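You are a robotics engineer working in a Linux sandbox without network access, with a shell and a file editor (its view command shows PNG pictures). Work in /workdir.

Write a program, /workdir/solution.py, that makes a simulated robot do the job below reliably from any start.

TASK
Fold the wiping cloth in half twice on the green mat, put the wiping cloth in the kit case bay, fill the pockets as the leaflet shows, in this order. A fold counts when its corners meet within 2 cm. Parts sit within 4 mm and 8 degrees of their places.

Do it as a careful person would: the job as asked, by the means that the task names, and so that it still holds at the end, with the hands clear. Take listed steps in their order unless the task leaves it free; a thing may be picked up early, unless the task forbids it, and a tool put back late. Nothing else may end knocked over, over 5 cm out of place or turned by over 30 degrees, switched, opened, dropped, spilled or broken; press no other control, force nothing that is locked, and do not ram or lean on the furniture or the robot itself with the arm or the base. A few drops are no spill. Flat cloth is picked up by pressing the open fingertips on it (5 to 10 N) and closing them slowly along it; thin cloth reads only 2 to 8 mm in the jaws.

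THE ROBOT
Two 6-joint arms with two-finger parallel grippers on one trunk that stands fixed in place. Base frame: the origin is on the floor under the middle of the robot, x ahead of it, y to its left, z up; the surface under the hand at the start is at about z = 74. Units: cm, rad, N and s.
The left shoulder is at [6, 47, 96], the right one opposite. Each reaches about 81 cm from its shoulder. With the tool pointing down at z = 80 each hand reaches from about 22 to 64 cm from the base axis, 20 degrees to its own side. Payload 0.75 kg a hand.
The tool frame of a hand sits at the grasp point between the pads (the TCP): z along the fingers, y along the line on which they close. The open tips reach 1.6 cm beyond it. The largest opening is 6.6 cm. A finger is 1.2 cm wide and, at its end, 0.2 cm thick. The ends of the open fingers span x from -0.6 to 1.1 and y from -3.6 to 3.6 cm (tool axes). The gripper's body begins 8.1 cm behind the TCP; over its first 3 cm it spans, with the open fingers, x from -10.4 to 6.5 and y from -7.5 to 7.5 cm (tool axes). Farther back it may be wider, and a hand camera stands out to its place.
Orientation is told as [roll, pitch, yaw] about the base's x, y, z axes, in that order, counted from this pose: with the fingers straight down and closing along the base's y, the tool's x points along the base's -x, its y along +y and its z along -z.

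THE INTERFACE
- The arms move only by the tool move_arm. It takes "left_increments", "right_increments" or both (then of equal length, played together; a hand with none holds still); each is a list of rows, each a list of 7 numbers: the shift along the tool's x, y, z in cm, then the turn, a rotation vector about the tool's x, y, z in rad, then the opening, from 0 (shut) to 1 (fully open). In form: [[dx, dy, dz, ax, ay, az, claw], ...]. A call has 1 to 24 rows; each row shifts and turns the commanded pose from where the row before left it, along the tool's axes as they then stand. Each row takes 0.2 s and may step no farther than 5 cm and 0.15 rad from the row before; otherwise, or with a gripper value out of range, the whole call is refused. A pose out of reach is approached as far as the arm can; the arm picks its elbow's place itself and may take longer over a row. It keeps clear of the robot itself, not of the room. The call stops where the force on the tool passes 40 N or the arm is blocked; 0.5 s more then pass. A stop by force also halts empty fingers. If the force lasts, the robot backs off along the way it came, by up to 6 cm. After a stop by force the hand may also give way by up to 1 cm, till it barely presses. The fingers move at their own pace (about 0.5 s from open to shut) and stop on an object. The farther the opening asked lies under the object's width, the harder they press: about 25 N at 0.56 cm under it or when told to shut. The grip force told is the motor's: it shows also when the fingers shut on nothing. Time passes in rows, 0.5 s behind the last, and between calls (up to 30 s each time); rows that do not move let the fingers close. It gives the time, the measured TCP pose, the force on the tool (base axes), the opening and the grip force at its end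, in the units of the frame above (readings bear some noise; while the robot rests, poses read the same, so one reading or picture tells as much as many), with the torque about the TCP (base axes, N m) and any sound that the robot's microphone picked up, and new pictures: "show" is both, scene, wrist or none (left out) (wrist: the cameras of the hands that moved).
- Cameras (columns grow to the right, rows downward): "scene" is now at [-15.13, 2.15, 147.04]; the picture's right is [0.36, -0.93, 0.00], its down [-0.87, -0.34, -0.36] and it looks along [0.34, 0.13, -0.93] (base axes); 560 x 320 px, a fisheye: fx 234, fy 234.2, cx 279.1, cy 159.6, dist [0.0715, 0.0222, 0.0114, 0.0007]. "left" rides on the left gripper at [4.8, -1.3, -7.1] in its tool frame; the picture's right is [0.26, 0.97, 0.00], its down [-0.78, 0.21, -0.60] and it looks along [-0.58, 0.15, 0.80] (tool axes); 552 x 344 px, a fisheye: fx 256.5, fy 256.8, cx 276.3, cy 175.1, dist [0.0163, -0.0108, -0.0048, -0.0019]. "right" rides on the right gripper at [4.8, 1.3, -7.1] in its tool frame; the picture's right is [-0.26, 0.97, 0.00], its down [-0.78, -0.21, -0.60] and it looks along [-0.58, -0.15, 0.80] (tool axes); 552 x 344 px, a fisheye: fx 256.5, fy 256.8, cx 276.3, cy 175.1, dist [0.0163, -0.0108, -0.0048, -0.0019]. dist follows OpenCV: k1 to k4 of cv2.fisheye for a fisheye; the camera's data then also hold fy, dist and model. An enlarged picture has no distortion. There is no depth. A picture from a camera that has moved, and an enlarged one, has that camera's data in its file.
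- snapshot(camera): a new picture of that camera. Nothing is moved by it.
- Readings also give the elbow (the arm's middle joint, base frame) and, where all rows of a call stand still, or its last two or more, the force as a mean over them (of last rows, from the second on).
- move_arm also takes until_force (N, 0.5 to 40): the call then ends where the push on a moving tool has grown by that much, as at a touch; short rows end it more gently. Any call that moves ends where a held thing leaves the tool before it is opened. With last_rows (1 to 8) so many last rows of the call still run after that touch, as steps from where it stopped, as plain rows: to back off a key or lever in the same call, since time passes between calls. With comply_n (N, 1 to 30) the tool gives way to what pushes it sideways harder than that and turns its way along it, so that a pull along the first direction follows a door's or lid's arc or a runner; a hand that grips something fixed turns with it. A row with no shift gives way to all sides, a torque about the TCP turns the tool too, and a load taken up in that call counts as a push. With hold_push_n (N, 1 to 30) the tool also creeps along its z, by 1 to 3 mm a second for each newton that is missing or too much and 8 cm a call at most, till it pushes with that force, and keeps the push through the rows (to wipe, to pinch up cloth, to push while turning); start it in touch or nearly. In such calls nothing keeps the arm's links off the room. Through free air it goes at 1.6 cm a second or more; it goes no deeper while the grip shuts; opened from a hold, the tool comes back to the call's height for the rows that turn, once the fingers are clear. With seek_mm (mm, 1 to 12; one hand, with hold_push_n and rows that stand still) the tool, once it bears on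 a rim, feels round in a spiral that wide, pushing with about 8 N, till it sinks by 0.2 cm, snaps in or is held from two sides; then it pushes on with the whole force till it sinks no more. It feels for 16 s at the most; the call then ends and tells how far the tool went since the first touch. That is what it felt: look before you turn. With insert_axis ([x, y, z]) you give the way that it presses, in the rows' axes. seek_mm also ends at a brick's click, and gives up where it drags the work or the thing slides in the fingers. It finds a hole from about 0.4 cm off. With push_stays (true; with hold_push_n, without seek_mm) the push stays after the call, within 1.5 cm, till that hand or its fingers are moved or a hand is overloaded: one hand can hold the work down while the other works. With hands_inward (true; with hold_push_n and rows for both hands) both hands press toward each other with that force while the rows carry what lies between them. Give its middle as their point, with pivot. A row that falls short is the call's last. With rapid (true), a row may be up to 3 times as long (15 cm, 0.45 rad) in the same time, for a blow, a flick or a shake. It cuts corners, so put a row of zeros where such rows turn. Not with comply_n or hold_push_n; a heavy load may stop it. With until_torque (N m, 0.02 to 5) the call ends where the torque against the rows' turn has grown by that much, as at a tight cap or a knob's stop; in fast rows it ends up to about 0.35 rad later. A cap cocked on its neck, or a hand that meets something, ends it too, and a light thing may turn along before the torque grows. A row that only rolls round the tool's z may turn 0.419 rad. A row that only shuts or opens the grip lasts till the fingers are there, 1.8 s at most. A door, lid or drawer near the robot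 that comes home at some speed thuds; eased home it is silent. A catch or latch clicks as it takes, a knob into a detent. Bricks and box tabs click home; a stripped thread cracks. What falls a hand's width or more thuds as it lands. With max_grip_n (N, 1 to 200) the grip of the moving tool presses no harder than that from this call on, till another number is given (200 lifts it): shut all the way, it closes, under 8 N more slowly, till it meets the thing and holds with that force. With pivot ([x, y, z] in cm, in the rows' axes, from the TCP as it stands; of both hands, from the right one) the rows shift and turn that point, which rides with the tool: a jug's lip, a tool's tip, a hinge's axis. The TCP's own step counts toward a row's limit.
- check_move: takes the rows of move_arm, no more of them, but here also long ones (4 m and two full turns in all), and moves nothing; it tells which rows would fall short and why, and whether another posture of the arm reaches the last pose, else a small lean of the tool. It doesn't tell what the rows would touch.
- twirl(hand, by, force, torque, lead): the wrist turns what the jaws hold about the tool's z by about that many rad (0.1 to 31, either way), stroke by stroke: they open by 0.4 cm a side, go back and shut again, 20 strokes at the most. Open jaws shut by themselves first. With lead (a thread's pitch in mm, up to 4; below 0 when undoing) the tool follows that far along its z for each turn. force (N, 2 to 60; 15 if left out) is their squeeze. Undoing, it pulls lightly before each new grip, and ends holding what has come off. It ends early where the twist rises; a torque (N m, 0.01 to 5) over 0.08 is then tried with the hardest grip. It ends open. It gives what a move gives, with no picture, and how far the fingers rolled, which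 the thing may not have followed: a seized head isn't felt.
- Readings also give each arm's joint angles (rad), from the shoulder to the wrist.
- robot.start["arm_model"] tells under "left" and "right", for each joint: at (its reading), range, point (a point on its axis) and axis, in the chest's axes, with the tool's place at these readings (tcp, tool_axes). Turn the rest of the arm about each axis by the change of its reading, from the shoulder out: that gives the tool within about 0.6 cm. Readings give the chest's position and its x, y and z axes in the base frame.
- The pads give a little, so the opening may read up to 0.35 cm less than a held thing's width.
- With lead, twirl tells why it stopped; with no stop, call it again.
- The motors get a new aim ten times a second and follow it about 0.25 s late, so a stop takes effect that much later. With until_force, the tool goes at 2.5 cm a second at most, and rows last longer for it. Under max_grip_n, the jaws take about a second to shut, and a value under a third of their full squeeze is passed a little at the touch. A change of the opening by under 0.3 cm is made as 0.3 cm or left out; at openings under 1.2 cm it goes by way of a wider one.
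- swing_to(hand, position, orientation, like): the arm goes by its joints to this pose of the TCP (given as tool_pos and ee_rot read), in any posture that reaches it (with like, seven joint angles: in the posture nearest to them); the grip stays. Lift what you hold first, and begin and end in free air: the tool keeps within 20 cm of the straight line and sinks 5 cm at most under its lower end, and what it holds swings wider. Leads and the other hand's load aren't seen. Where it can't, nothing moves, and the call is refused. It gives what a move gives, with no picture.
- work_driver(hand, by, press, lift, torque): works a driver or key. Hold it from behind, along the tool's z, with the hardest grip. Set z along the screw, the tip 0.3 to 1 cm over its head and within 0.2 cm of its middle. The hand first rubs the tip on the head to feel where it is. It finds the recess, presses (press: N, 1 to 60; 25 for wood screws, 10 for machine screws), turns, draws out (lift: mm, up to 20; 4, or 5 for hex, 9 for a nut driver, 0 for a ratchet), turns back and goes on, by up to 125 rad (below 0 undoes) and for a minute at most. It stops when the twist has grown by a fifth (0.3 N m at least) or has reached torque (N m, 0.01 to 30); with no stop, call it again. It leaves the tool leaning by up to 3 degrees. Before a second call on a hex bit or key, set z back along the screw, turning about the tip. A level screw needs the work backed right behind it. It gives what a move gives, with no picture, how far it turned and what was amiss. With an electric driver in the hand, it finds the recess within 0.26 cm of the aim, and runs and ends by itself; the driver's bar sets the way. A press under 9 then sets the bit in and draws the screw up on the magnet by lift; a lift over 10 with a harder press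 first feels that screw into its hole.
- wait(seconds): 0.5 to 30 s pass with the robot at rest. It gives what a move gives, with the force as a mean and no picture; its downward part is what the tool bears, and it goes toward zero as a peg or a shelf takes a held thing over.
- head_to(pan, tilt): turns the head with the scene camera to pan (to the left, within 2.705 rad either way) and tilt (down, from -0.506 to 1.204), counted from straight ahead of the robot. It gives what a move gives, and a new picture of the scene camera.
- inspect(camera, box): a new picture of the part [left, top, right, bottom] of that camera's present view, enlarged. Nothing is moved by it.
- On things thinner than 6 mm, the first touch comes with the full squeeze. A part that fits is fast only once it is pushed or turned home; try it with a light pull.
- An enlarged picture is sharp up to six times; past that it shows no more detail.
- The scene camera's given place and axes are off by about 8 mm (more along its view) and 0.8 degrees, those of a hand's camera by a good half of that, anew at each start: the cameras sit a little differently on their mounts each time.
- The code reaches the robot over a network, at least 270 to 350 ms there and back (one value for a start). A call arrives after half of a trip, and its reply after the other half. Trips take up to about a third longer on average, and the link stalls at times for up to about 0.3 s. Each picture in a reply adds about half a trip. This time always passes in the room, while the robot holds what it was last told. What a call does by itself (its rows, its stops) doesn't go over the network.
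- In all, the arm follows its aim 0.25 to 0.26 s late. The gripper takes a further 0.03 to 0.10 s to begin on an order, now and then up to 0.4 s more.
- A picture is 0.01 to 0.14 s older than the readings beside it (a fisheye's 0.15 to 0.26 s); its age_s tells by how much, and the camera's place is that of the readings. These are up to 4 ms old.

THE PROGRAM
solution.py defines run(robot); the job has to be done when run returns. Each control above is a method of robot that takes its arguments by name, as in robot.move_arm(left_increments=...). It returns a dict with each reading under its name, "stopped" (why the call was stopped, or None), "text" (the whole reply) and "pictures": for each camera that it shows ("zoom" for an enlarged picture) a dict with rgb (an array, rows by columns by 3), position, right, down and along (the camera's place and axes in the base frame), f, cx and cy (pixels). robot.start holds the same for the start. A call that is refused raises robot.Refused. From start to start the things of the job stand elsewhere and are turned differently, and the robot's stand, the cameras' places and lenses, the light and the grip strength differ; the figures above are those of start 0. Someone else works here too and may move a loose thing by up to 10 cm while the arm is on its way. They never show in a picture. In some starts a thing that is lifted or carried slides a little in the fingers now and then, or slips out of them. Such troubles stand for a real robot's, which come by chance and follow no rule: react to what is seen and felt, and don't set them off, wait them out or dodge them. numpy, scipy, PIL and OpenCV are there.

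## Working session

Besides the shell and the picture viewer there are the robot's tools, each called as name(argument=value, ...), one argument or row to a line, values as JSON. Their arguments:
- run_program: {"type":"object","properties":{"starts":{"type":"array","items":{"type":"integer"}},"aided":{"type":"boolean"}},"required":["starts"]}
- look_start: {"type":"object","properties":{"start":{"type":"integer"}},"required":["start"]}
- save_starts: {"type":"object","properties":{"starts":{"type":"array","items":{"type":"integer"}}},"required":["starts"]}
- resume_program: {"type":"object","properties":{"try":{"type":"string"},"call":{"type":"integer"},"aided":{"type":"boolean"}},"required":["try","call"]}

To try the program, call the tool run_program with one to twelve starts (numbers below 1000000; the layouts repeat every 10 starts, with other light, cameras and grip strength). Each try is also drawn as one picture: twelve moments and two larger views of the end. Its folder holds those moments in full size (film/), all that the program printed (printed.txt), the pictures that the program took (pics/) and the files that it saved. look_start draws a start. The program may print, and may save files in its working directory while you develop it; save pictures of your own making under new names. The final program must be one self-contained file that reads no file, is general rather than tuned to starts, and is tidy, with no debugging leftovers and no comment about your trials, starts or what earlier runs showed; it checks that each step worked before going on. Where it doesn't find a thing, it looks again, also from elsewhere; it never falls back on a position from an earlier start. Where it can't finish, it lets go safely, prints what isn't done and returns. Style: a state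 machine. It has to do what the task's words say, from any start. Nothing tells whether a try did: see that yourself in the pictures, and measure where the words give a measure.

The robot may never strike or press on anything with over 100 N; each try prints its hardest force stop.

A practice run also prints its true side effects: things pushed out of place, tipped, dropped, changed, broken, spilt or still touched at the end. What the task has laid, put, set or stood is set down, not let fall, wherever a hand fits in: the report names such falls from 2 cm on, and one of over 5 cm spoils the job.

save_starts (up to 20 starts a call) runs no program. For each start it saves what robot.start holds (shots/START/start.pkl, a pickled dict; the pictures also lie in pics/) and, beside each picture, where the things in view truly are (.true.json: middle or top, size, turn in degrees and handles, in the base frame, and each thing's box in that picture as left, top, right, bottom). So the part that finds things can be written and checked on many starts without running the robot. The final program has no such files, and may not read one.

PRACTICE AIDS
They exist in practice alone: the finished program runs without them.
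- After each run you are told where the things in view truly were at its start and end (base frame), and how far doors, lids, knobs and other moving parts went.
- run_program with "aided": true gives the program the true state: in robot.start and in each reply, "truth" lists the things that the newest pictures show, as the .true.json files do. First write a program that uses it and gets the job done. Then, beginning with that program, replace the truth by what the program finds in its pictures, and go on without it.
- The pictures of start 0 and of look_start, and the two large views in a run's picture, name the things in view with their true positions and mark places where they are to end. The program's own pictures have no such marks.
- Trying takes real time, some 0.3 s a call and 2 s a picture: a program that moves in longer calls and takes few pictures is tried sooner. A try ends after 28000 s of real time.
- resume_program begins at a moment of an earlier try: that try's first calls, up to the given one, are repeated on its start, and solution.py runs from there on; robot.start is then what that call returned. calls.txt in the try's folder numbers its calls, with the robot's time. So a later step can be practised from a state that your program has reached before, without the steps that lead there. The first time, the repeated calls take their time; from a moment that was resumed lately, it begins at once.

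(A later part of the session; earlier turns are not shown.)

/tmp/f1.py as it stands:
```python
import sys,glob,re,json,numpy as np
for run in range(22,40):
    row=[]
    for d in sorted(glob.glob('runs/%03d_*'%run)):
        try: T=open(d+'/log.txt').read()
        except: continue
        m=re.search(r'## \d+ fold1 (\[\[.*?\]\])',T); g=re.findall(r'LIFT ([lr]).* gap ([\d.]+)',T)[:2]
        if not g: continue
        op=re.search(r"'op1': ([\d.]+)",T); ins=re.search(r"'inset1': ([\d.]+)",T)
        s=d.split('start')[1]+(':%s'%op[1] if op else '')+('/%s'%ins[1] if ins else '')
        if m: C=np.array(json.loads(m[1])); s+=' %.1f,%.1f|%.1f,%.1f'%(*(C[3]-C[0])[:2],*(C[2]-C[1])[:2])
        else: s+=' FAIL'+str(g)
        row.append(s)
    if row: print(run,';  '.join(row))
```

```bash
cd /workdir && cat src/30_mat.py dev/base.py dev/f1.py dev/spy.py
```

```text
# ---------------------------------------------------------------- colours and edges

def shares(view):
    """Red, green and blue as shares of each pixel's brightness."""
    return np.moveaxis(view.rgb / (view.rgb.sum(-1, keepdims=True) + 30), -1, 0)


def greenness(view):
    red, green, _ = shares(view)
    return 3 * (green - red)


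def yellow_mask(view):
    red, green, blue = shares(view)
    return (green - blue > 0.17) & (red - green > -0.02) & (red - green < 0.16)


def blue_mask(view):
    red, green, blue = shares(view)
    return (blue - green > 0.08) & (blue - red > 0.15)


def largest(mask):
    labels, count = ndimage.label(mask)
    return labels == 1 + np.argmax(np.bincount(labels.ravel())[1:]) if count else mask


def pixels_of(mask):
    return np.argwhere(mask)[:, ::-1].astype(float)


def polygon_edges(corners, count):
    """Points along the sides of a level, anticlockwise polygon, with the sides' directions."""
    corners = np.asarray(corners, float)
    sides = np.roll(corners, -1, 0) - corners
    steps = (np.arange(count) + 0.5) / count
    points = corners[:, None] + sides[:, None] * steps[None, :, None]
    return points.reshape(-1, 3), np.repeat(unit(sides), count, 0)


def rectangle(centre, yaw, length, width):
    signs = np.array([[-1, -1, 0], [1, -1, 0], [1, 1, 0], [-1, 1, 0]]) / 2
    return centre + (signs * [length, width, 0]) @ rz(yaw).T


def level_grid(centre, yaw, length, width, step):
    """A level grid of points round the centre."""
    along, across = np.meshgrid(np.arange(-length / 2, length / 2, step), np.arange(-width / 2, width / 2, step),
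                                indexing="ij")
    return centre + along[..., None] * toward(yaw) + across[..., None] * toward(yaw + np.pi / 2)


def trace_edges(view, image, hidden, points, tangents, reach, least):
    """Looks across a model outline for the steepest inward rise of the image.

    Returns the edge pixels, their inward normals and which of them were found."""
    pixels = view.project(points)
    normals = unit(view.project(points + 0.05 * tangents) - pixels)[:, ::-1] * [1, -1]
    inward = view.project(points + 0.05 * np.cross(UP, tangents)) - pixels
    normals *= np.sign((inward * normals).sum(1))[:, None]
    offsets = np.arange(-reach - 2, reach + 2.1, 0.5)
    grid = pixels[:, None] + normals[:, None] * offsets[None, :, None]
    slope = 2 * ndimage.gaussian_filter1d(sample(image, grid), 2, axis=1, order=1)
    slope[ndimage.maximum_filter1d(sample(hidden.astype(np.float32), grid, 1.0), 11, axis=1) > 0] = 0
    best = np.clip(slope.argmax(1), 1, len(offsets) - 2)
    before, peak, after = (slope[np.arange(len(points)), best + k] for k in (-1, 0, 1))
    ahead = unit(points - view.pose.p) @ view.pose.R[:, 2] > 0.3
    found = ahead & (peak > least) & (before > 0) & (after > 0) & (peak >= np.maximum(before, after))
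    offset = offsets[best] + 0.25 * (before - after) / np.minimum(before - 2 * peak + after, -1e-9)
    return pixels + normals * offset[:, None], normals, found


# ---------------------------------------------------------------- the mat, and calibration on it

def mat_outline(mat):
    return polygon_edges(rectangle(at(mat, TABLE), mat[2], MAT_SIDE, MAT_SIDE), 50)


def mat_layers(view):
    """The image in which the mat's edge rises, and the mask of what may cover that edge."""
    return greenness(view), (view.rgb.max(-1) < 55) | yellow_mask(view) | blue_mask(view)


def find_mat(view):
    """The mat's middle and turn, roughly, or None."""
    green = ((greenness(view) > 0.3) & ~blue_mask(view)).astype(np.float32)
    covered = np.maximum(green, yellow_mask(view))
    best, mat = 0.8, None
    for yaw in np.radians(np.arange(-44, 45, 2)):
        points = level_grid(np.array([46.0, 0.0, TABLE]), yaw, 90, 100, 0.5)
        score = cv2.blur(sample(covered, view.project(points)), (int(2 * MAT_SIDE),) * 2)
        if score.max() > best:
            best, mat = score.max(), np.r_[points.reshape(-1, 3)[score.argmax(), :2], yaw]
    return mat


def fit_to_mat(views, place, spread, reaches):
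    """Fits unknowns so that the mat's outline falls on its edges in all the views.

    place(unknowns) gives the mat and the views' poses. Returns the unknowns and the share of edges that agree."""
    layers = [mat_layers(view) for view in views]
    unknowns = np.zeros(len(spread))
    for reach in reaches:
        mat, poses = place(unknowns)
        traces = [trace_edges(view.placed(pose), *layer, *mat_outline(mat), reach, 0.05)
                  for view, pose, layer in zip(views, poses, layers)]

        def misses(scaled):
            mat, poses = place(scaled * spread)
            points = mat_outline(mat)[0]
            return np.concatenate([((view.placed(pose).project(points[found]) - edges[found]) * normals[found]).sum(1)
                                   for view, pose, (edges, normals, found) in zip(views, poses, traces)])

        scale = max(0.7, reach / 6)
        soften = lambda miss: np.sign(miss) * scale * np.sqrt(np.log1p((miss / scale) ** 2))
        unknowns = spread * least_squares(lambda scaled: np.r_[soften(misses(scaled)), 2 * scaled],
                                          unknowns / spread, max_nfev=12).x
    miss = misses(unknowns / spread)
    return unknowns, (abs(miss) < 1.5).sum() / (len(views) * len(mat_outline(mat)[0]))


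def calibrate_arms(rig, mat, views):
    """Finds the arms' errors and the mat's true place from (arm, view) pairs of the mat."""
    def place(unknowns):
        for k, arm in enumerate(rig.arms):
            arm.error, arm.rise = unknowns[4 + 12 * k:16 + 12 * k], unknowns[3]
        return mat + unknowns[:3], [arm.camera_at(arm.tool_in(view)) for arm, view in views]

    spread = np.r_[2.0, 2.0, 0.03, 0.25, Arm.SPREAD, Arm.SPREAD]
    unknowns, agreement = fit_to_mat([view for _, view in views], place, spread, (30, 16, 8, 4, 3))
    return place(unknowns)[0], agreement


def calibrate_scene(rig, mat, view):
    """Finds the scene camera's error from one view of the mat."""
    def place(unknowns):
        rig.scene_error = unknowns
        return mat, [rig.corrected(view).pose]

    unknowns, agreement = fit_to_mat([view], place, np.array([1.5] * 3 + [0.03] * 3), (24, 10, 4, 3))
    place(unknowns)
    return agreement
OPT={}
def survey(rig):
    rig.move({a:[a.upright([30,45*a.side,106],0)] for a in rig.arms})
    rig.aim_head(0,0.8)
    sc=rig.zoom(rectangle(np.array([46,4,74.]),0,56,62)); mat=find_mat(sc); V=[]
    for dx,dy,z,yaw,lean in ((-14,16,100,0,0),(-16,16,89,0,0),(-6,16,92,.7,.55),(0,17,92,2.6,0),(0,26,97,2.0,0),(-14,17,89,1.5,0)):
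        rig.move({a:[a.upright(at(mat,z)+[dx,dy*a.side,0],-yaw*a.side,lean)] for a in rig.arms},still=3)
        V+=[(a,rig.snapshot(a)) for a in rig.arms]
    mat,ag=calibrate_arms(rig,mat,V); ag2=calibrate_scene(rig,mat,sc)
    note('mat',mat*[1,1,57.3],ag,ag2,'rise',rig.left.rise,'dq',*[np.degrees(a.error[6:]) for a in rig.arms])
    pickle.dump((mat,rig.scene_error,[(a.error,a.rise) for a in rig.arms]),open('cal.pkl','wb'))
    return mat
def spread(C):
    D=norm(C[:,None]-C[None]); E=norm((C[:,None]-C[None])[...,:2])
    return 'pairs %s diag %s xy %.1f'%(np.array([D[0,3],D[1,2],D[0,1],D[2,3]]).round(1),np.array([D[0,2],D[1,3]]).round(1),E.max())
def tell(rig,tag):
    t=TRUTH['wiping cloth']; C=np.array(t['own_corners'])
    note('##',len(rig.robot.log),tag,t['own_corners'],t['lies_open'],t['top_z'],spread(C)); return C
def look(rig,tag,c,w=40):
    rig.zoom(rectangle(at(c,75),0,w,w)); return tell(rig,tag)
def rel(C,yaw=0): return ((C-at(C.mean(0),74))@rz(yaw)).round(1).tolist()
def true_bay():
    B=np.array(TRUTH['kit case bay']['top']); k=(B-TRUTH['kit case']['centre'])*[1,1,0]; ax=unit(left_of(k))
    to=min([ax,-ax,unit(k),-unit(k)],key=lambda x:abs(wrap(heading(x)+1.571))); return B,to,12.2 if abs(to@ax)>.5 else 9.7
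def first(rig,mat,Y):
    park(rig); c=Cloth(rig,mat,54); tell(rig,'start'); note('seen',c.centre,c.length,c.width,c.area)
    goal=np.array([42.,(Y+c.centre[1])/2,0])
    if not fold_by_hanging(rig,c,goal): return
    c=Cloth(rig,goal,44); C=tell(rig,'fold1'); note('MISS1',(C[3]-C[0])[:2].round(1),(C[2]-C[1])[:2].round(1))
    y=c.axis(LEFT); x=-left_of(y); goal=np.array([42.8,Y,0])
    slide(rig,{a:c.centre+y*a.side*OPT['arm']+x*a.side*OPT['leadin'] for a in rig.arms},c.centre,goal,-heading(y)-OPT['over'],.3)
    c=Cloth(rig,goal,44); C=tell(rig,'turned'); note('MISS1',(C[3]-C[0])[:2].round(1),(C[2]-C[1])[:2].round(1),'len',norm(C[0]-C[1]).round(1),norm(C[2]-C[3]).round(1),heading(c.axis(AHEAD)).round(2))
    return c
def second(rig,c,mat):
    p=at([46,c.centre[1]],0)
    if not fold_by_turning(rig,c,53-.4*(c.centre[1]-5)): return
    c=Cloth(rig,p,32,.4); C=tell(rig,'fold2'); note('MISS2',rel(C),spread(C),'off',(C[[1,2]].mean(0)-C[[0,3]].mean(0)).round(1)); return c if c.length<21 else None
def third(rig,c):
    B,to,half=true_bay(); goal=at(B-to*(half+26.3),0)
    goal+=left_of(to)*(np.clip(goal[0],35,47)-goal[0])
    twist(rig,c.centre,goal,wrap(heading(to)-heading(c.axis(-AHEAD))))
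    c=Cloth(rig,goal,32,.4); C=tell(rig,'twisted'); note('MISST',rel(C,heading(to)),spread(C),wrap(heading(to)-heading(c.axis(to))).round(2),(c.centre-goal).round(1))
    B,to,half=true_bay()
    draw_into_bay(rig,c,B,to,half); C=look(rig,'bay',B,36); note('MISS3',rel(C,heading(to)),spread(C),TRUTH['wiping cloth']['lies_open'],'case',(true_bay()[0]-B).round(1))
def main(robot):
    rig=Rig(robot); mat=survey(rig); v=NO//10%100%12; Y=[12,5,5,6,6,5,6,10,5,5][NO%10]
    F=dict(flap=[4.5,3.4,2.4][v%3],under=[2.8,3.4][v//3%2],inset=[2.8,3.4][v//3%2],push=[3.4,4.0][v//6],hem=[3.2,2.4][v%2])
    T=dict(pin=5,saw=0,ramp=1.05,down=3)
    OPT.update(F,**T,spin=1,arm=12,leadin=2,spine=1.8,f1=7,op1=4.4,over=.1,bias=.01,rise=.6,short=0,inward=.5,slack=.2); note('VAR',F)
    c=first(rig,mat,Y); c=c and second(rig,c,mat)


import os, pickle, time, traceback
np.set_printoptions(precision=2, suppress=True, linewidth=220)
_out = []
def note(*a):
    if not _out: _out.append(open('log.txt', 'w', buffering=1))
    print(*a, file=_out[0])
TRUTH = {}
NO = int(os.getcwd().split('start')[-1].split('_')[0]) if 'start' in os.getcwd() else 0
class Spy:
    def __init__(s, robot):
        s._r = robot; s.start = robot.start; s.Refused = robot.Refused; s.log = []; s._upd(robot.start); s.t0 = time.time()
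        pickle.dump(robot.start, open('start.pkl', 'wb'))
    def _upd(s, r):
        for t in r.get('truth') or []: TRUTH[t['name']] = t
    def __getattr__(s, name):
        def f(**kw):
            t = time.time(); r = getattr(s._r, name)(**kw); s._upd(r)
            s.log.append(dict(n=len(s.log) + 1, name=name, kw=kw, wall=time.time() - t, r={k: v for k, v in r.items() if k != 'pictures'},
                              pics={c: {a: b for a, b in p.items() if a != 'rgb'} for c, p in (r.get('pictures') or {}).items()}))
            if r.get('stopped') or 'out of reach' in r['text']:
                note('   !!', len(s.log), name, r.get('stopped'), [l for l in r['text'].split('\n') if 'out of reach' in l])
            return r
        return f
    def save(s): pickle.dump(s.log, open('log.pkl', 'wb'))
def state(rig, tag, arms=None):
    for a in arms or rig.arms:
        P = a.pose
        note(len(rig.robot.log), tag, a.name[0], P.p, 'tilt', np.degrees(P.R[:2, 2]).round(1), 'F', a.force, 'Tx %.2f' % (P.R.T @ a.torque)[0], 'gap', a.gap, a.squeeze)
def run(robot):
    spy = Spy(robot)
    try: main(spy)
    except Exception: note(traceback.format_exc()); print(traceback.format_exc()[-600:])
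    finally: spy.save(); note('wall', time.time() - spy.t0)
```

run_program(
  starts=[1,12,23,30,45,56,67,78,89,92,106,113],
  aided=true,
)

```text
start 1: the program ran to its end; ended at 200 s after 105 calls; force stops 0; side effects: none; picture: runs/041_start1/film.png
truly, at the start (base frame, cm): wiping cloth middle [48.6, -0.1, 74.1], its own corners [[30.6, 15.3, 74.1], [33.2, -16.9, 74.1], [65.5, -14.9, 74.1], [62.9, 17.3, 74.1]], 100% lying open; green mat top [48.5, 0.0, 74.0], turned -90.0 degrees; kit case bay top [41.4, -34.6, 74.4], turned -110.0 degrees; kit case middle [46.9, -36.6, 76.0], turned -110.0 degrees; air duster can middle [58.2, 45.7, 78.8], turned 67.0 degrees; swab tube middle [27.6, 26.1, 78.2], turned 11.0 degrees; solvent bottle middle [38.5, 38.1, 78.2], turned -166.0 degrees; grease stick middle [49.1, 36.4, 77.7], turned -159.0 degrees; wipes box middle [48.0, 29.0, 76.9], turned 17.0 degrees; ferrule cleaner middle [68.4, 27.1, 78.0], turned -70.0 degrees; eye loupe middle [55.3, 38.1, 76.5], turned -148.0 degrees; dust cap pot middle [63.0, 27.1, 76.5], turned -57.0 degrees
truly, at the end (base frame, cm): wiping cloth middle [46.0, -3.1, 74.9], its own corners [[55.0, -4.4, 74.1], [41.4, 1.2, 76.7], [56.6, -13.8, 74.4], [54.3, -5.0, 74.2]], 33% lying open; green mat top [48.5, 0.0, 74.0], turned -90.0 degrees; kit case bay top [41.8, -42.9, 74.4], turned -104.0 degrees; kit case middle [47.5, -44.3, 76.0], turned -104.0 degrees; air duster can middle [58.2, 45.7, 78.8], turned 67.0 degrees; swab tube middle [27.6, 26.1, 78.2], turned 11.0 degrees; solvent bottle middle [38.5, 38.1, 78.2], turned -166.0 degrees; grease stick middle [49.1, 36.4, 77.7], turned -159.0 degrees; wipes box middle [48.0, 29.0, 76.9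], turned 17.0 degrees; ferrule cleaner middle [68.4, 27.1, 78.0], turned -70.0 degrees; eye loupe middle [55.3, 38.1, 76.5], turned -148.0 degrees; dust cap pot middle [63.0, 27.1, 76.5], turned -57.0 degrees; black coax jumper middle [34.1, -59.0, 74.3]; black coax plug middle [42.7, -61.4, 74.7], turned 85.0 degrees; yellow coax plug middle [50.1, -61.6, 74.7], turned 70.0 degrees

start 12: the program ran to its end; ended at 193 s after 105 calls; force stops 0; side effects: none; picture: runs/041_start12/film.png
truly, at the start (base frame, cm): wiping cloth middle [46.5, 2.5, 74.1], its own corners [[28.0, 17.2, 74.1], [31.8, -14.9, 74.1], [63.9, -11.6, 74.1], [60.1, 20.4, 74.1]], 100% lying open; green mat top [48.5, 0.0, 74.0], turned -90.0 degrees; kit case bay top [45.9, -32.7, 74.4], turned -87.0 degrees; kit case middle [51.8, -32.4, 76.0], turned -87.0 degrees; air duster can middle [33.8, 42.9, 78.8], turned 108.0 degrees; swab tube middle [44.9, 26.8, 78.2], turned 20.0 degrees; solvent bottle middle [50.8, 31.5, 78.2], turned 27.0 degrees; grease stick middle [67.6, 42.3, 77.7], turned 81.0 degrees; wipes box middle [47.7, 41.4, 76.9], turned -134.0 degrees; ferrule cleaner middle [68.7, 27.5, 78.0], turned 110.0 degrees; eye loupe middle [54.2, 44.1, 76.5], turned -32.0 degrees; dust cap pot middle [31.1, 31.9, 76.5], turned -146.0 degrees
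truly, at the end (base frame, cm): wiping cloth middle [47.7, -2.2, 74.8], its own corners [[57.9, -2.7, 74.1], [43.0, -0.1, 76.1], [58.0, -12.9, 74.2], [57.0, -3.9, 74.3]], 34% lying open; green mat top [48.5, 0.0, 74.0], turned -90.0 degrees; kit case bay top [46.5, -37.4, 74.4], turned -84.0 degrees; kit case middle [52.4, -36.7, 76.0], turned -84.0 degrees; air duster can middle [33.8, 42.9, 78.8], turned 108.0 degrees; swab tube middle [44.9, 26.8, 78.2], turned 20.0 degrees; solvent bottle middle [50.8, 31.5, 78.2], turned 27.0 degrees; grease stick middle [67.6, 42.3, 77.7], turned 81.0 degrees; wipes box middle [47.7, 41.4, 76.9], turned -134.0 degrees; ferrule cleaner middle [68.7, 27.5, 78.0], turned 110.0 degrees; eye loupe middle [54.2, 44.1, 76.5], turned -32.0 degrees; dust cap pot middle [31.1, 31.9, 76.5], turned -146.0 degrees; black coax plug middle [42.7, -56.6, 74.7], turned 86.0 degrees; black coax jumper middle [34.1, -59.0, 74.3]; yellow coax plug middle [50.3, -56.6, 74.7], turned -93.0 degrees; black coax plug middle [42.7, -61.4, 74.7], turned 85.0 degrees

start 23: the program ran to its end; ended at 194 s after 105 calls; force stops 0; side effects: none; picture: runs/041_start23/film.png
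truly, at the start (base frame, cm): wiping cloth middle [39.8, 6.1, 74.1], its own corners [[24.3, 23.9, 74.1], [22.4, -8.4, 74.1], [54.5, -10.9, 74.1], [56.5, 21.3, 74.1]], 100% lying open; green mat top [43.5, 5.0, 74.0], turned -90.0 degrees; kit case bay top [40.2, -36.2, 74.4], turned -89.0 degrees; kit case middle [46.1, -36.2, 76.0], turned -89.0 degrees; air duster can middle [51.9, 37.9, 78.8], turned -20.0 degrees; swab tube middle [30.0, 34.2, 78.2], turned 108.0 degrees; solvent bottle middle [65.4, 30.3, 78.2], turned 106.0 degrees; grease stick middle [59.5, 32.1, 77.7], turned -95.0 degrees; wipes box middle [35.9, 50.6, 76.9], turned -119.0 degrees; ferrule cleaner middle [23.8, 36.1, 78.0], turned 35.0 degrees; eye loupe middle [42.4, 40.3, 76.5], turned 45.0 degrees; dust cap pot middle [68.0, 43.3, 76.5], turned 7.0 degrees
truly, at the end (base frame, cm): wiping cloth middle [50.2, 3.6, 74.6], its own corners [[55.5, -6.1, 74.1], [55.5, -5.2, 74.7], [56.6, -5.1, 74.5], [54.3, -6.1, 74.3]], 28% lying open; green mat top [43.5, 5.0, 74.0], turned -90.0 degrees; kit case bay top [40.2, -36.2, 74.4], turned -89.0 degrees; kit case middle [46.1, -36.2, 76.0], turned -89.0 degrees; air duster can middle [51.9, 37.9, 78.8], turned -20.0 degrees; swab tube middle [30.0, 34.2, 78.2], turned 108.0 degrees; solvent bottle middle [65.4, 30.3, 78.2], turned 106.0 degrees; grease stick middle [59.5, 32.1, 77.7], turned -95.0 degrees; wipes box middle [35.9, 50.6, 76.9], turned -119.0 degrees; ferrule cleaner middle [23.8, 36.1, 78.0], turned 35.0 degrees; eye loupe middle [42.4, 40.3, 76.5], turned 45.0 degrees; dust cap pot middle [68.0, 43.3, 76.5], turned 7.0 degrees; black coax plug middle [37.7, -51.6, 74.7], turned 86.0 degrees; yellow coax plug middle [45.3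, -51.6, 74.7], turned -93.0 degrees; black coax jumper middle [29.1, -54.0, 74.3]; black coax plug middle [37.7, -56.4, 74.7], turned 85.0 degrees

start 30: the program ran to its end; ended at 190 s after 105 calls; force stops 0; side effects: none; picture: runs/041_start30/film.png
truly, at the start (base frame, cm): wiping cloth middle [48.6, 9.9, 74.1], its own corners [[30.6, 25.3, 74.1], [33.3, -6.9, 74.1], [65.5, -4.9, 74.1], [62.9, 27.3, 74.1]], 100% lying open; green mat top [48.5, 10.0, 74.0], turned -90.0 degrees; kit case bay top [52.5, -25.8, 74.4], turned 86.0 degrees; kit case middle [46.6, -25.3, 76.0], turned 86.0 degrees; air duster can middle [72.6, 31.2, 78.8], turned -16.0 degrees; swab tube middle [32.3, 37.9, 78.2], turned -21.0 degrees; solvent bottle middle [58.7, 54.7, 78.2], turned -72.0 degrees; grease stick middle [49.1, 57.6, 77.7], turned 135.0 degrees; wipes box middle [37.7, 56.0, 76.9], turned -66.0 degrees; ferrule cleaner middle [59.5, 42.1, 78.0], turned 2.0 degrees; eye loupe middle [31.7, 58.3, 76.5], turned 137.0 degrees; dust cap pot middle [51.2, 33.6, 76.5], turned 147.0 degrees
truly, at the end (base frame, cm): wiping cloth middle [44.7, 5.0, 74.6], its own corners [[50.8, -3.5, 74.1], [51.2, -2.9, 74.5], [51.3, -4.3, 74.4], [50.2, -3.7, 74.2]], 28% lying open; green mat top [48.5, 10.0, 74.0], turned -90.0 degrees; kit case bay top [52.3, -27.4, 74.4], turned 85.0 degrees; kit case middle [46.5, -26.9, 76.0], turned 85.0 degrees; air duster can middle [72.6, 31.2, 78.8], turned -16.0 degrees; swab tube middle [32.3, 37.9, 78.2], turned -21.0 degrees; solvent bottle middle [58.7, 54.7, 78.2], turned -72.0 degrees; grease stick middle [49.1, 57.6, 77.7], turned 135.0 degrees; wipes box middle [37.7, 56.0, 76.9], turned -66.0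 degrees; ferrule cleaner middle [59.5, 42.1, 78.0], turned 2.0 degrees; eye loupe middle [31.7, 58.3, 76.5], turned 137.0 degrees; dust cap pot middle [51.2, 33.6, 76.5], turned 147.0 degrees; black coax plug middle [42.7, -46.6, 74.7], turned 86.0 degrees; black coax jumper middle [34.1, -49.0, 74.3]; black coax plug middle [42.7, -51.4, 74.7], turned 85.0 degrees; yellow coax plug middle [50.3, -46.6, 74.7], turned -93.0 degrees

start 45: the program ran to its end; ended at 196 s after 105 calls; force stops 0; side effects: none; picture: runs/041_start45/film.png
truly, at the start (base frame, cm): wiping cloth middle [51.0, 3.8, 74.1], its own corners [[34.1, 20.3, 74.1], [34.7, -12.0, 74.1], [67.0, -12.1, 74.1], [66.5, 20.2, 74.1]], 100% lying open; green mat top [48.5, 0.0, 74.0], turned -90.0 degrees; kit case bay top [45.5, -30.7, 74.4], turned -175.0 degrees; kit case middle [46.0, -36.6, 76.0], turned -175.0 degrees; air duster can middle [63.5, 35.5, 78.8], turned 47.0 degrees; swab tube middle [46.2, 27.2, 78.2], turned -122.0 degrees; solvent bottle middle [68.9, 28.1, 78.2], turned 156.0 degrees; grease stick middle [70.5, 36.6, 77.7], turned -84.0 degrees; wipes box middle [50.7, 36.4, 76.9], turned 174.0 degrees; ferrule cleaner middle [32.8, 40.3, 78.0], turned -67.0 degrees; eye loupe middle [73.7, 21.3, 76.5], turned -116.0 degrees; dust cap pot middle [35.2, 29.7, 76.5], turned 148.0 degrees
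truly, at the end (base frame, cm): wiping cloth middle [47.9, 0.9, 74.6], its own corners [[54.5, -8.0, 74.1], [54.3, -7.0, 74.8], [55.0, -7.3, 74.4], [53.6, -8.1, 74.2]], 27% lying open; green mat top [48.5, 0.0, 74.0], turned -90.0 degrees; kit case bay top [45.5, -30.7, 74.4], turned -175.0 degrees; kit case middle [46.0, -36.6, 76.0], turned -175.0 degrees; air duster can middle [63.5, 35.5, 78.8], turned 47.0 degrees; swab tube middle [46.2, 27.2, 78.2], turned -122.0 degrees; solvent bottle middle [68.9, 28.1, 78.2], turned 156.0 degrees; grease stick middle [70.5, 36.6, 77.7], turned -84.0 degrees; wipes box middle [50.7, 36.4, 76.9], turned 174.0 degrees; ferrule cleaner middle [32.8, 40.3, 78.0], turned -67.0 degrees; eye loupe middle [73.7, 21.3, 76.5], turned -116.0 degrees; dust cap pot middle [35.2, 29.7, 76.5], turned 148.0 degrees; black coax plug middle [42.7, -56.6, 74.7], turned 86.0 degrees; black coax jumper middle [34.1, -59.0, 74.3]; yellow coax plug middle [50.3, -56.6, 74.7], turned -93.0 degrees; black coax plug middle [42.7, -61.4, 74.7], turned 85.0 degrees

start 56: the program ran to its end; ended at 191 s after 105 calls; force stops 0; side effects: none; picture: runs/041_start56/film.png
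truly, at the start (base frame, cm): wiping cloth middle [43.2, 8.7, 74.1], its own corners [[24.7, 23.4, 74.1], [28.5, -8.7, 74.1], [60.6, -5.4, 74.1], [56.8, 26.6, 74.1]], 100% lying open; green mat top [43.5, 5.0, 74.0], turned -90.0 degrees; kit case bay top [38.0, -32.7, 74.4], turned -91.0 degrees; kit case middle [43.9, -32.8, 76.0], turned -91.0 degrees; air duster can middle [29.5, 54.3, 78.8], turned -9.0 degrees; swab tube middle [46.1, 38.1, 78.2], turned -157.0 degrees; solvent bottle middle [63.3, 42.7, 78.2], turned -18.0 degrees; grease stick middle [50.5, 29.3, 77.7], turned -138.0 degrees; wipes box middle [54.1, 36.0, 76.9], turned -44.0 degrees; ferrule cleaner middle [27.6, 43.0, 78.0], turned -79.0 degrees; eye loupe middle [36.3, 33.0, 76.5], turned 168.0 degrees; dust cap pot middle [27.9, 32.9, 76.5], turned 120.0 degrees; leaflet middle [72.6, -17.7, 87.3], turned -90.0 degrees
truly, at the end (base frame, cm): wiping cloth middle [50.7, 1.7, 74.7], its own corners [[60.1, 0.4, 74.1], [46.7, 3.8, 75.4], [60.7, -8.5, 74.1], [59.6, -0.2, 74.2]], 33% lying open; green mat top [43.5, 5.0, 74.0], turned -90.0 degrees; kit case bay top [37.3, -36.1, 74.4], turned -94.0 degrees; kit case middle [43.2, -36.5, 76.0], turned -94.0 degrees; air duster can middle [29.5, 54.3, 78.8], turned -9.0 degrees; swab tube middle [46.1, 38.1, 78.2], turned -157.0 degrees; solvent bottle middle [63.3, 42.7, 78.2], turned -18.0 degrees; grease stick middle [50.5, 29.3, 77.7], turned -138.0 degrees; wipes box middle [54.1, 36.0, 76.9], turned -44.0 degrees; ferrule cleaner middle [27.6, 43.0, 78.0], turned -79.0 degrees; eye loupe middle [36.3, 33.0, 76.5], turned 168.0 degrees; dust cap pot middle [27.9, 32.9, 76.5], turned 120.0 degrees; black coax plug middle [37.7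, -51.6, 74.7], turned 86.0 degrees; yellow coax plug middle [45.3, -51.6, 74.7], turned -93.0 degrees; black coax jumper middle [29.1, -54.0, 74.3]; black coax plug middle [37.7, -56.4, 74.7], turned 85.0 degrees

start 67: the program ran to its end; ended at 201 s after 105 calls; force stops 0; side effects: none; picture: runs/041_start67/film.png
truly, at the start (base frame, cm): wiping cloth middle [43.6, 4.9, 74.1], its own corners [[25.6, 20.3, 74.1], [28.3, -11.9, 74.1], [60.5, -9.9, 74.1], [57.9, 22.3, 74.1]], 100% lying open; green mat top [43.5, 5.0, 74.0], turned -90.0 degrees; kit case bay top [32.6, -28.9, 74.4], turned -83.0 degrees; kit case middle [38.4, -28.1, 76.0], turned -83.0 degrees; air duster can middle [67.7, 31.7, 78.8], turned 178.0 degrees; swab tube middle [55.0, 39.2, 78.2], turned 94.0 degrees; solvent bottle middle [62.0, 41.6, 78.2], turned -97.0 degrees; grease stick middle [45.6, 43.5, 77.7], turned -135.0 degrees; wipes box middle [23.9, 32.2, 76.9], turned 119.0 degrees; ferrule cleaner middle [22.7, 38.9, 78.0], turned 66.0 degrees; eye loupe middle [36.2, 40.8, 76.5], turned 111.0 degrees; dust cap pot middle [40.4, 29.4, 76.5], turned 153.0 degrees
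truly, at the end (base frame, cm): wiping cloth middle [43.5, 2.6, 74.6], its own corners [[51.0, -4.6, 74.1], [51.0, -4.2, 74.6], [50.9, -6.3, 74.6], [50.1, -5.0, 74.3]], 28% lying open; green mat top [43.5, 5.0, 74.0], turned -90.0 degrees; kit case bay top [32.5, -31.4, 74.4], turned -84.0 degrees; kit case middle [38.4, -30.9, 76.0], turned -84.0 degrees; air duster can middle [67.7, 31.7, 78.8], turned 178.0 degrees; swab tube middle [55.0, 39.2, 78.2], turned 94.0 degrees; solvent bottle middle [62.0, 41.6, 78.2], turned -97.0 degrees; grease stick middle [45.6, 43.5, 77.7], turned -135.0 degrees; wipes box middle [23.9, 32.2, 76.9], turned 119.0 degrees; ferrule cleaner middle [22.7, 38.9, 78.0], turned 66.0 degrees; eye loupe middle [36.2, 40.8, 76.5], turned 111.0 degrees; dust cap pot middle [40.4, 29.4, 76.5], turned 153.0 degrees; black coax plug middle [37.7, -51.6, 74.7], turned 86.0 degrees; yellow coax plug middle [45.3, -51.6, 74.7], turned -93.0 degrees; black coax jumper middle [29.1, -54.0, 74.3]; black coax plug middle [37.7, -56.4, 74.7], turned 85.0 degrees

start 78: the program ran to its end; ended at 188 s after 105 calls; force stops 0; side effects: none; picture: runs/041_start78/film.png
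truly, at the start (base frame, cm): wiping cloth middle [48.6, -0.1, 74.1], its own corners [[30.6, 15.3, 74.1], [33.2, -16.9, 74.1], [65.5, -14.9, 74.1], [62.9, 17.3, 74.1]], 100% lying open; green mat top [48.5, 0.0, 74.0], turned -90.0 degrees; kit case bay top [41.8, -32.9, 74.4], turned -96.0 degrees; kit case middle [47.6, -33.5, 76.0], turned -96.0 degrees; air duster can middle [44.8, 29.6, 78.8], turned 157.0 degrees; swab tube middle [57.2, 37.9, 78.2], turned 38.0 degrees; solvent bottle middle [71.9, 23.8, 78.2], turned -29.0 degrees; grease stick middle [65.0, 27.0, 77.7], turned -102.0 degrees; wipes box middle [45.1, 46.9, 76.9], turned 16.0 degrees; ferrule cleaner middle [29.2, 33.0, 78.0], turned -178.0 degrees; eye loupe middle [36.5, 38.9, 76.5], turned -155.0 degrees; dust cap pot middle [30.0, 27.2, 76.5], turned 41.0 degrees
truly, at the end (base frame, cm): wiping cloth middle [49.0, 0.5, 74.7], its own corners [[55.2, -8.4, 74.1], [54.5, -6.9, 74.7], [54.4, -8.3, 74.4], [54.3, -8.4, 74.3]], 26% lying open; green mat top [48.5, 0.0, 74.0], turned -90.0 degrees; kit case bay top [41.8, -32.9, 74.4], turned -96.0 degrees; kit case middle [47.6, -33.5, 76.0], turned -96.0 degrees; air duster can middle [44.8, 29.6, 78.8], turned 157.0 degrees; swab tube middle [57.2, 37.9, 78.2], turned 38.0 degrees; solvent bottle middle [71.9, 23.8, 78.2], turned -29.0 degrees; grease stick middle [65.0, 27.0, 77.7], turned -102.0 degrees; wipes box middle [45.1, 46.9, 76.9], turned 16.0 degrees; ferrule cleaner middle [29.2, 33.0, 78.0], turned -178.0 degrees; eye loupe middle [36.5, 38.9, 76.5], turned -155.0 degrees; dust cap pot middle [30.0, 27.2, 76.5], turned 41.0 degrees; black coax plug middle [42.7, -56.6, 74.7], turned 86.0 degrees; black coax jumper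 middle [34.1, -59.0, 74.3]; yellow coax plug middle [50.3, -56.6, 74.7], turned -93.0 degrees; black coax plug middle [42.7, -61.4, 74.7], turned 85.0 degrees

start 89: the program ran to its end; ended at 154 s after 87 calls; force stops 0; side effects: kit cloth is still touched; picture: runs/041_start89/film.png
truly, at the start (base frame, cm): wiping cloth middle [44.6, -0.9, 74.1], its own corners [[30.2, 17.8, 74.1], [26.3, -14.3, 74.1], [58.3, -18.8, 74.1], [62.2, 13.3, 74.1]], 100% lying open; green mat top [48.5, 0.0, 74.0], turned -90.0 degrees; kit case bay top [42.6, -38.0, 74.4], turned -76.0 degrees; kit case middle [48.4, -36.5, 76.0], turned -76.0 degrees; air duster can middle [40.0, 27.9, 78.8], turned 179.0 degrees; swab tube middle [34.0, 39.7, 78.2], turned -139.0 degrees; solvent bottle middle [31.2, 33.3, 78.2], turned 16.0 degrees; grease stick middle [50.8, 37.9, 77.7], turned -91.0 degrees; wipes box middle [58.6, 46.1, 76.9], turned -178.0 degrees; ferrule cleaner middle [54.2, 30.2, 78.0], turned -49.0 degrees; eye loupe middle [75.5, 21.2, 76.5], turned -29.0 degrees; dust cap pot middle [40.5, 35.8, 76.5], turned -48.0 degrees
truly, at the end (base frame, cm): wiping cloth middle [39.1, 4.6, 74.8], its own corners [[54.9, -4.1, 74.1], [23.8, -1.4, 74.1], [24.7, -3.2, 77.4], [54.0, -4.4, 74.2]], 50% lying open; green mat top [48.5, 0.0, 74.0], turned -90.0 degrees; kit case bay top [42.6, -38.0, 74.4], turned -76.0 degrees; kit case middle [48.4, -36.5, 76.0], turned -76.0 degrees; air duster can middle [40.0, 27.9, 78.8], turned 179.0 degrees; swab tube middle [34.0, 39.7, 78.2], turned -139.0 degrees; solvent bottle middle [31.2, 33.3, 78.2], turned 16.0 degrees; grease stick middle [50.8, 37.9, 77.7], turned -91.0 degrees; wipes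 box middle [58.6, 46.1, 76.9], turned -178.0 degrees; ferrule cleaner middle [54.2, 30.2, 78.0], turned -49.0 degrees; eye loupe middle [75.5, 21.2, 76.5], turned -29.0 degrees; dust cap pot middle [40.5, 35.8, 76.5], turned -48.0 degrees

start 92: the program ran to its end; ended at 208 s after 105 calls; force stops 0; side effects: none; picture: runs/041_start92/film.png
truly, at the start (base frame, cm): wiping cloth middle [46.5, 2.5, 74.1], its own corners [[28.0, 17.2, 74.1], [31.8, -14.9, 74.1], [63.9, -11.7, 74.1], [60.1, 20.4, 74.1]], 100% lying open; green mat top [48.5, 0.0, 74.0], turned -90.0 degrees; kit case bay top [45.9, -32.8, 74.4], turned -87.0 degrees; kit case middle [51.8, -32.4, 76.0], turned -87.0 degrees; air duster can middle [33.8, 42.9, 78.8], turned 108.0 degrees; swab tube middle [44.9, 26.8, 78.2], turned 20.0 degrees; solvent bottle middle [50.8, 31.5, 78.2], turned 27.0 degrees; grease stick middle [67.7, 42.3, 77.7], turned 81.0 degrees; wipes box middle [47.7, 41.3, 76.9], turned -134.0 degrees; ferrule cleaner middle [68.7, 27.5, 78.0], turned 110.0 degrees; eye loupe middle [54.2, 44.1, 76.5], turned -32.0 degrees; dust cap pot middle [31.2, 31.9, 76.5], turned -146.0 degrees
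truly, at the end (base frame, cm): wiping cloth middle [44.8, -1.0, 74.7], its own corners [[51.9, -8.0, 74.1], [52.1, -6.2, 74.7], [52.2, -10.2, 74.1], [51.3, -8.3, 74.2]], 28% lying open; green mat top [48.5, 0.0, 74.0], turned -90.0 degrees; kit case bay top [46.0, -33.6, 74.4], turned -86.0 degrees; kit case middle [51.9, -33.1, 76.0], turned -86.0 degrees; air duster can middle [33.8, 42.9, 78.8], turned 108.0 degrees; swab tube middle [44.9, 26.8, 78.2], turned 20.0 degrees; solvent bottle middle [50.8, 31.5, 78.2], turned 27.0 degrees; grease stick middle [67.7, 42.3, 77.7], turned 81.0 degrees; wipes box middle [47.7, 41.3, 76.9], turned -134.0 degrees; ferrule cleaner middle [68.7, 27.5, 78.0], turned 110.0 degrees; dust cap pot middle [31.2, 31.9, 76.5], turned -146.0 degrees; black coax plug middle [42.7, -56.6, 74.7], turned 86.0 degrees; black coax jumper middle [34.1, -59.0, 74.3]; yellow coax plug middle [50.3, -56.6, 74.7], turned -93.0 degrees; black coax plug middle [42.7, -61.4, 74.7], turned 85.0 degrees; yellow coax plug middle [50.3, -61.4, 74.7], turned -91.0 degrees

start 106: the program ran to its end; ended at 189 s after 105 calls; force stops 0; side effects: none; picture: runs/041_start106/film.png
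truly, at the start (base frame, cm): wiping cloth middle [43.2, 8.7, 74.1], its own corners [[24.7, 23.4, 74.1], [28.5, -8.7, 74.1], [60.6, -5.5, 74.1], [56.8, 26.6, 74.1]], 100% lying open; green mat top [43.5, 5.0, 74.0], turned -90.0 degrees; kit case bay top [38.0, -32.7, 74.4], turned -91.0 degrees; kit case middle [43.9, -32.9, 76.0], turned -91.0 degrees; air duster can middle [29.5, 54.3, 78.8], turned -9.0 degrees; swab tube middle [46.2, 38.1, 78.2], turned -157.0 degrees; solvent bottle middle [63.3, 42.7, 78.2], turned -18.0 degrees; grease stick middle [50.5, 29.3, 77.7], turned -138.0 degrees; wipes box middle [54.2, 36.0, 76.9], turned -44.0 degrees; ferrule cleaner middle [27.6, 42.9, 78.0], turned -79.0 degrees; eye loupe middle [36.3, 33.0, 76.5], turned 168.0 degrees; dust cap pot middle [27.9, 32.9, 76.5], turned 120.0 degrees
truly, at the end (base frame, cm): wiping cloth middle [46.2, -0.9, 74.7], its own corners [[54.9, -7.7, 74.1], [54.3, -6.9, 74.8], [54.8, -8.5, 74.4], [54.3, -8.0, 74.3]], 27% lying open; green mat top [43.5, 5.0, 74.0], turned -90.0 degrees; kit case bay top [38.0, -32.9, 74.4], turned -91.0 degrees; kit case middle [43.9, -33.0, 76.0], turned -91.0 degrees; air duster can middle [29.5, 54.3, 78.8], turned -9.0 degrees; swab tube middle [46.2, 38.1, 78.2], turned -157.0 degrees; solvent bottle middle [63.3, 42.7, 78.2], turned -18.0 degrees; grease stick middle [50.5, 29.3, 77.7], turned -138.0 degrees; wipes box middle [54.2, 36.0, 76.9], turned -44.0 degrees; ferrule cleaner middle [27.6, 42.9, 78.0], turned -79.0 degrees; eye loupe middle [36.3, 33.0, 76.5], turned 168.0 degrees; dust cap pot middle [27.9, 32.9, 76.5], turned 120.0 degrees; black coax plug middle [37.7, -51.6, 74.7], turned 86.0 degrees; yellow coax plug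 middle [45.3, -51.6, 74.7], turned -93.0 degrees; black coax jumper middle [29.1, -54.0, 74.3]; black coax plug middle [37.7, -56.4, 74.7], turned 85.0 degrees

start 113: the program ran to its end; ended at 197 s after 105 calls; force stops 0; side effects: none; picture: runs/041_start113/film.png
truly, at the start (base frame, cm): wiping cloth middle [39.8, 6.1, 74.1], its own corners [[24.3, 23.9, 74.1], [22.4, -8.4, 74.1], [54.5, -10.9, 74.1], [56.5, 21.3, 74.1]], 100% lying open; green mat top [43.5, 5.0, 74.0], turned -90.0 degrees; kit case bay top [40.2, -36.2, 74.4], turned -89.0 degrees; kit case middle [46.1, -36.2, 76.0], turned -89.0 degrees; air duster can middle [51.9, 37.9, 78.8], turned -20.0 degrees; swab tube middle [30.0, 34.2, 78.2], turned 108.0 degrees; solvent bottle middle [65.4, 30.3, 78.2], turned 106.0 degrees; grease stick middle [59.5, 32.1, 77.7], turned -95.0 degrees; wipes box middle [35.9, 50.6, 76.9], turned -119.0 degrees; ferrule cleaner middle [23.8, 36.1, 78.0], turned 35.0 degrees; eye loupe middle [42.4, 40.3, 76.5], turned 45.0 degrees; dust cap pot middle [68.0, 43.3, 76.5], turned 7.0 degrees
truly, at the end (base frame, cm): wiping cloth middle [50.8, 2.6, 74.6], its own corners [[56.1, -7.0, 74.1], [56.6, -5.6, 74.6], [57.0, -6.4, 74.4], [55.4, -7.0, 74.2]], 27% lying open; green mat top [43.5, 5.0, 74.0], turned -90.0 degrees; kit case bay top [40.2, -36.2, 74.4], turned -89.0 degrees; kit case middle [46.1, -36.2, 76.0], turned -89.0 degrees; air duster can middle [51.9, 37.9, 78.8], turned -20.0 degrees; swab tube middle [30.0, 34.2, 78.2], turned 108.0 degrees; solvent bottle middle [65.4, 30.3, 78.2], turned 106.0 degrees; grease stick middle [59.5, 32.1, 77.7], turned -95.0 degrees; wipes box middle [35.9, 50.6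, 76.9], turned -119.0 degrees; ferrule cleaner middle [23.8, 36.1, 78.0], turned 35.0 degrees; eye loupe middle [42.4, 40.3, 76.5], turned 45.0 degrees; dust cap pot middle [68.0, 43.3, 76.5], turned 7.0 degrees; black coax plug middle [37.7, -51.6, 74.7], turned 86.0 degrees; yellow coax plug middle [45.3, -51.6, 74.7], turned -93.0 degrees; black coax jumper middle [29.1, -54.0, 74.3]; black coax plug middle [37.7, -56.4, 74.7], turned 85.0 degrees
```

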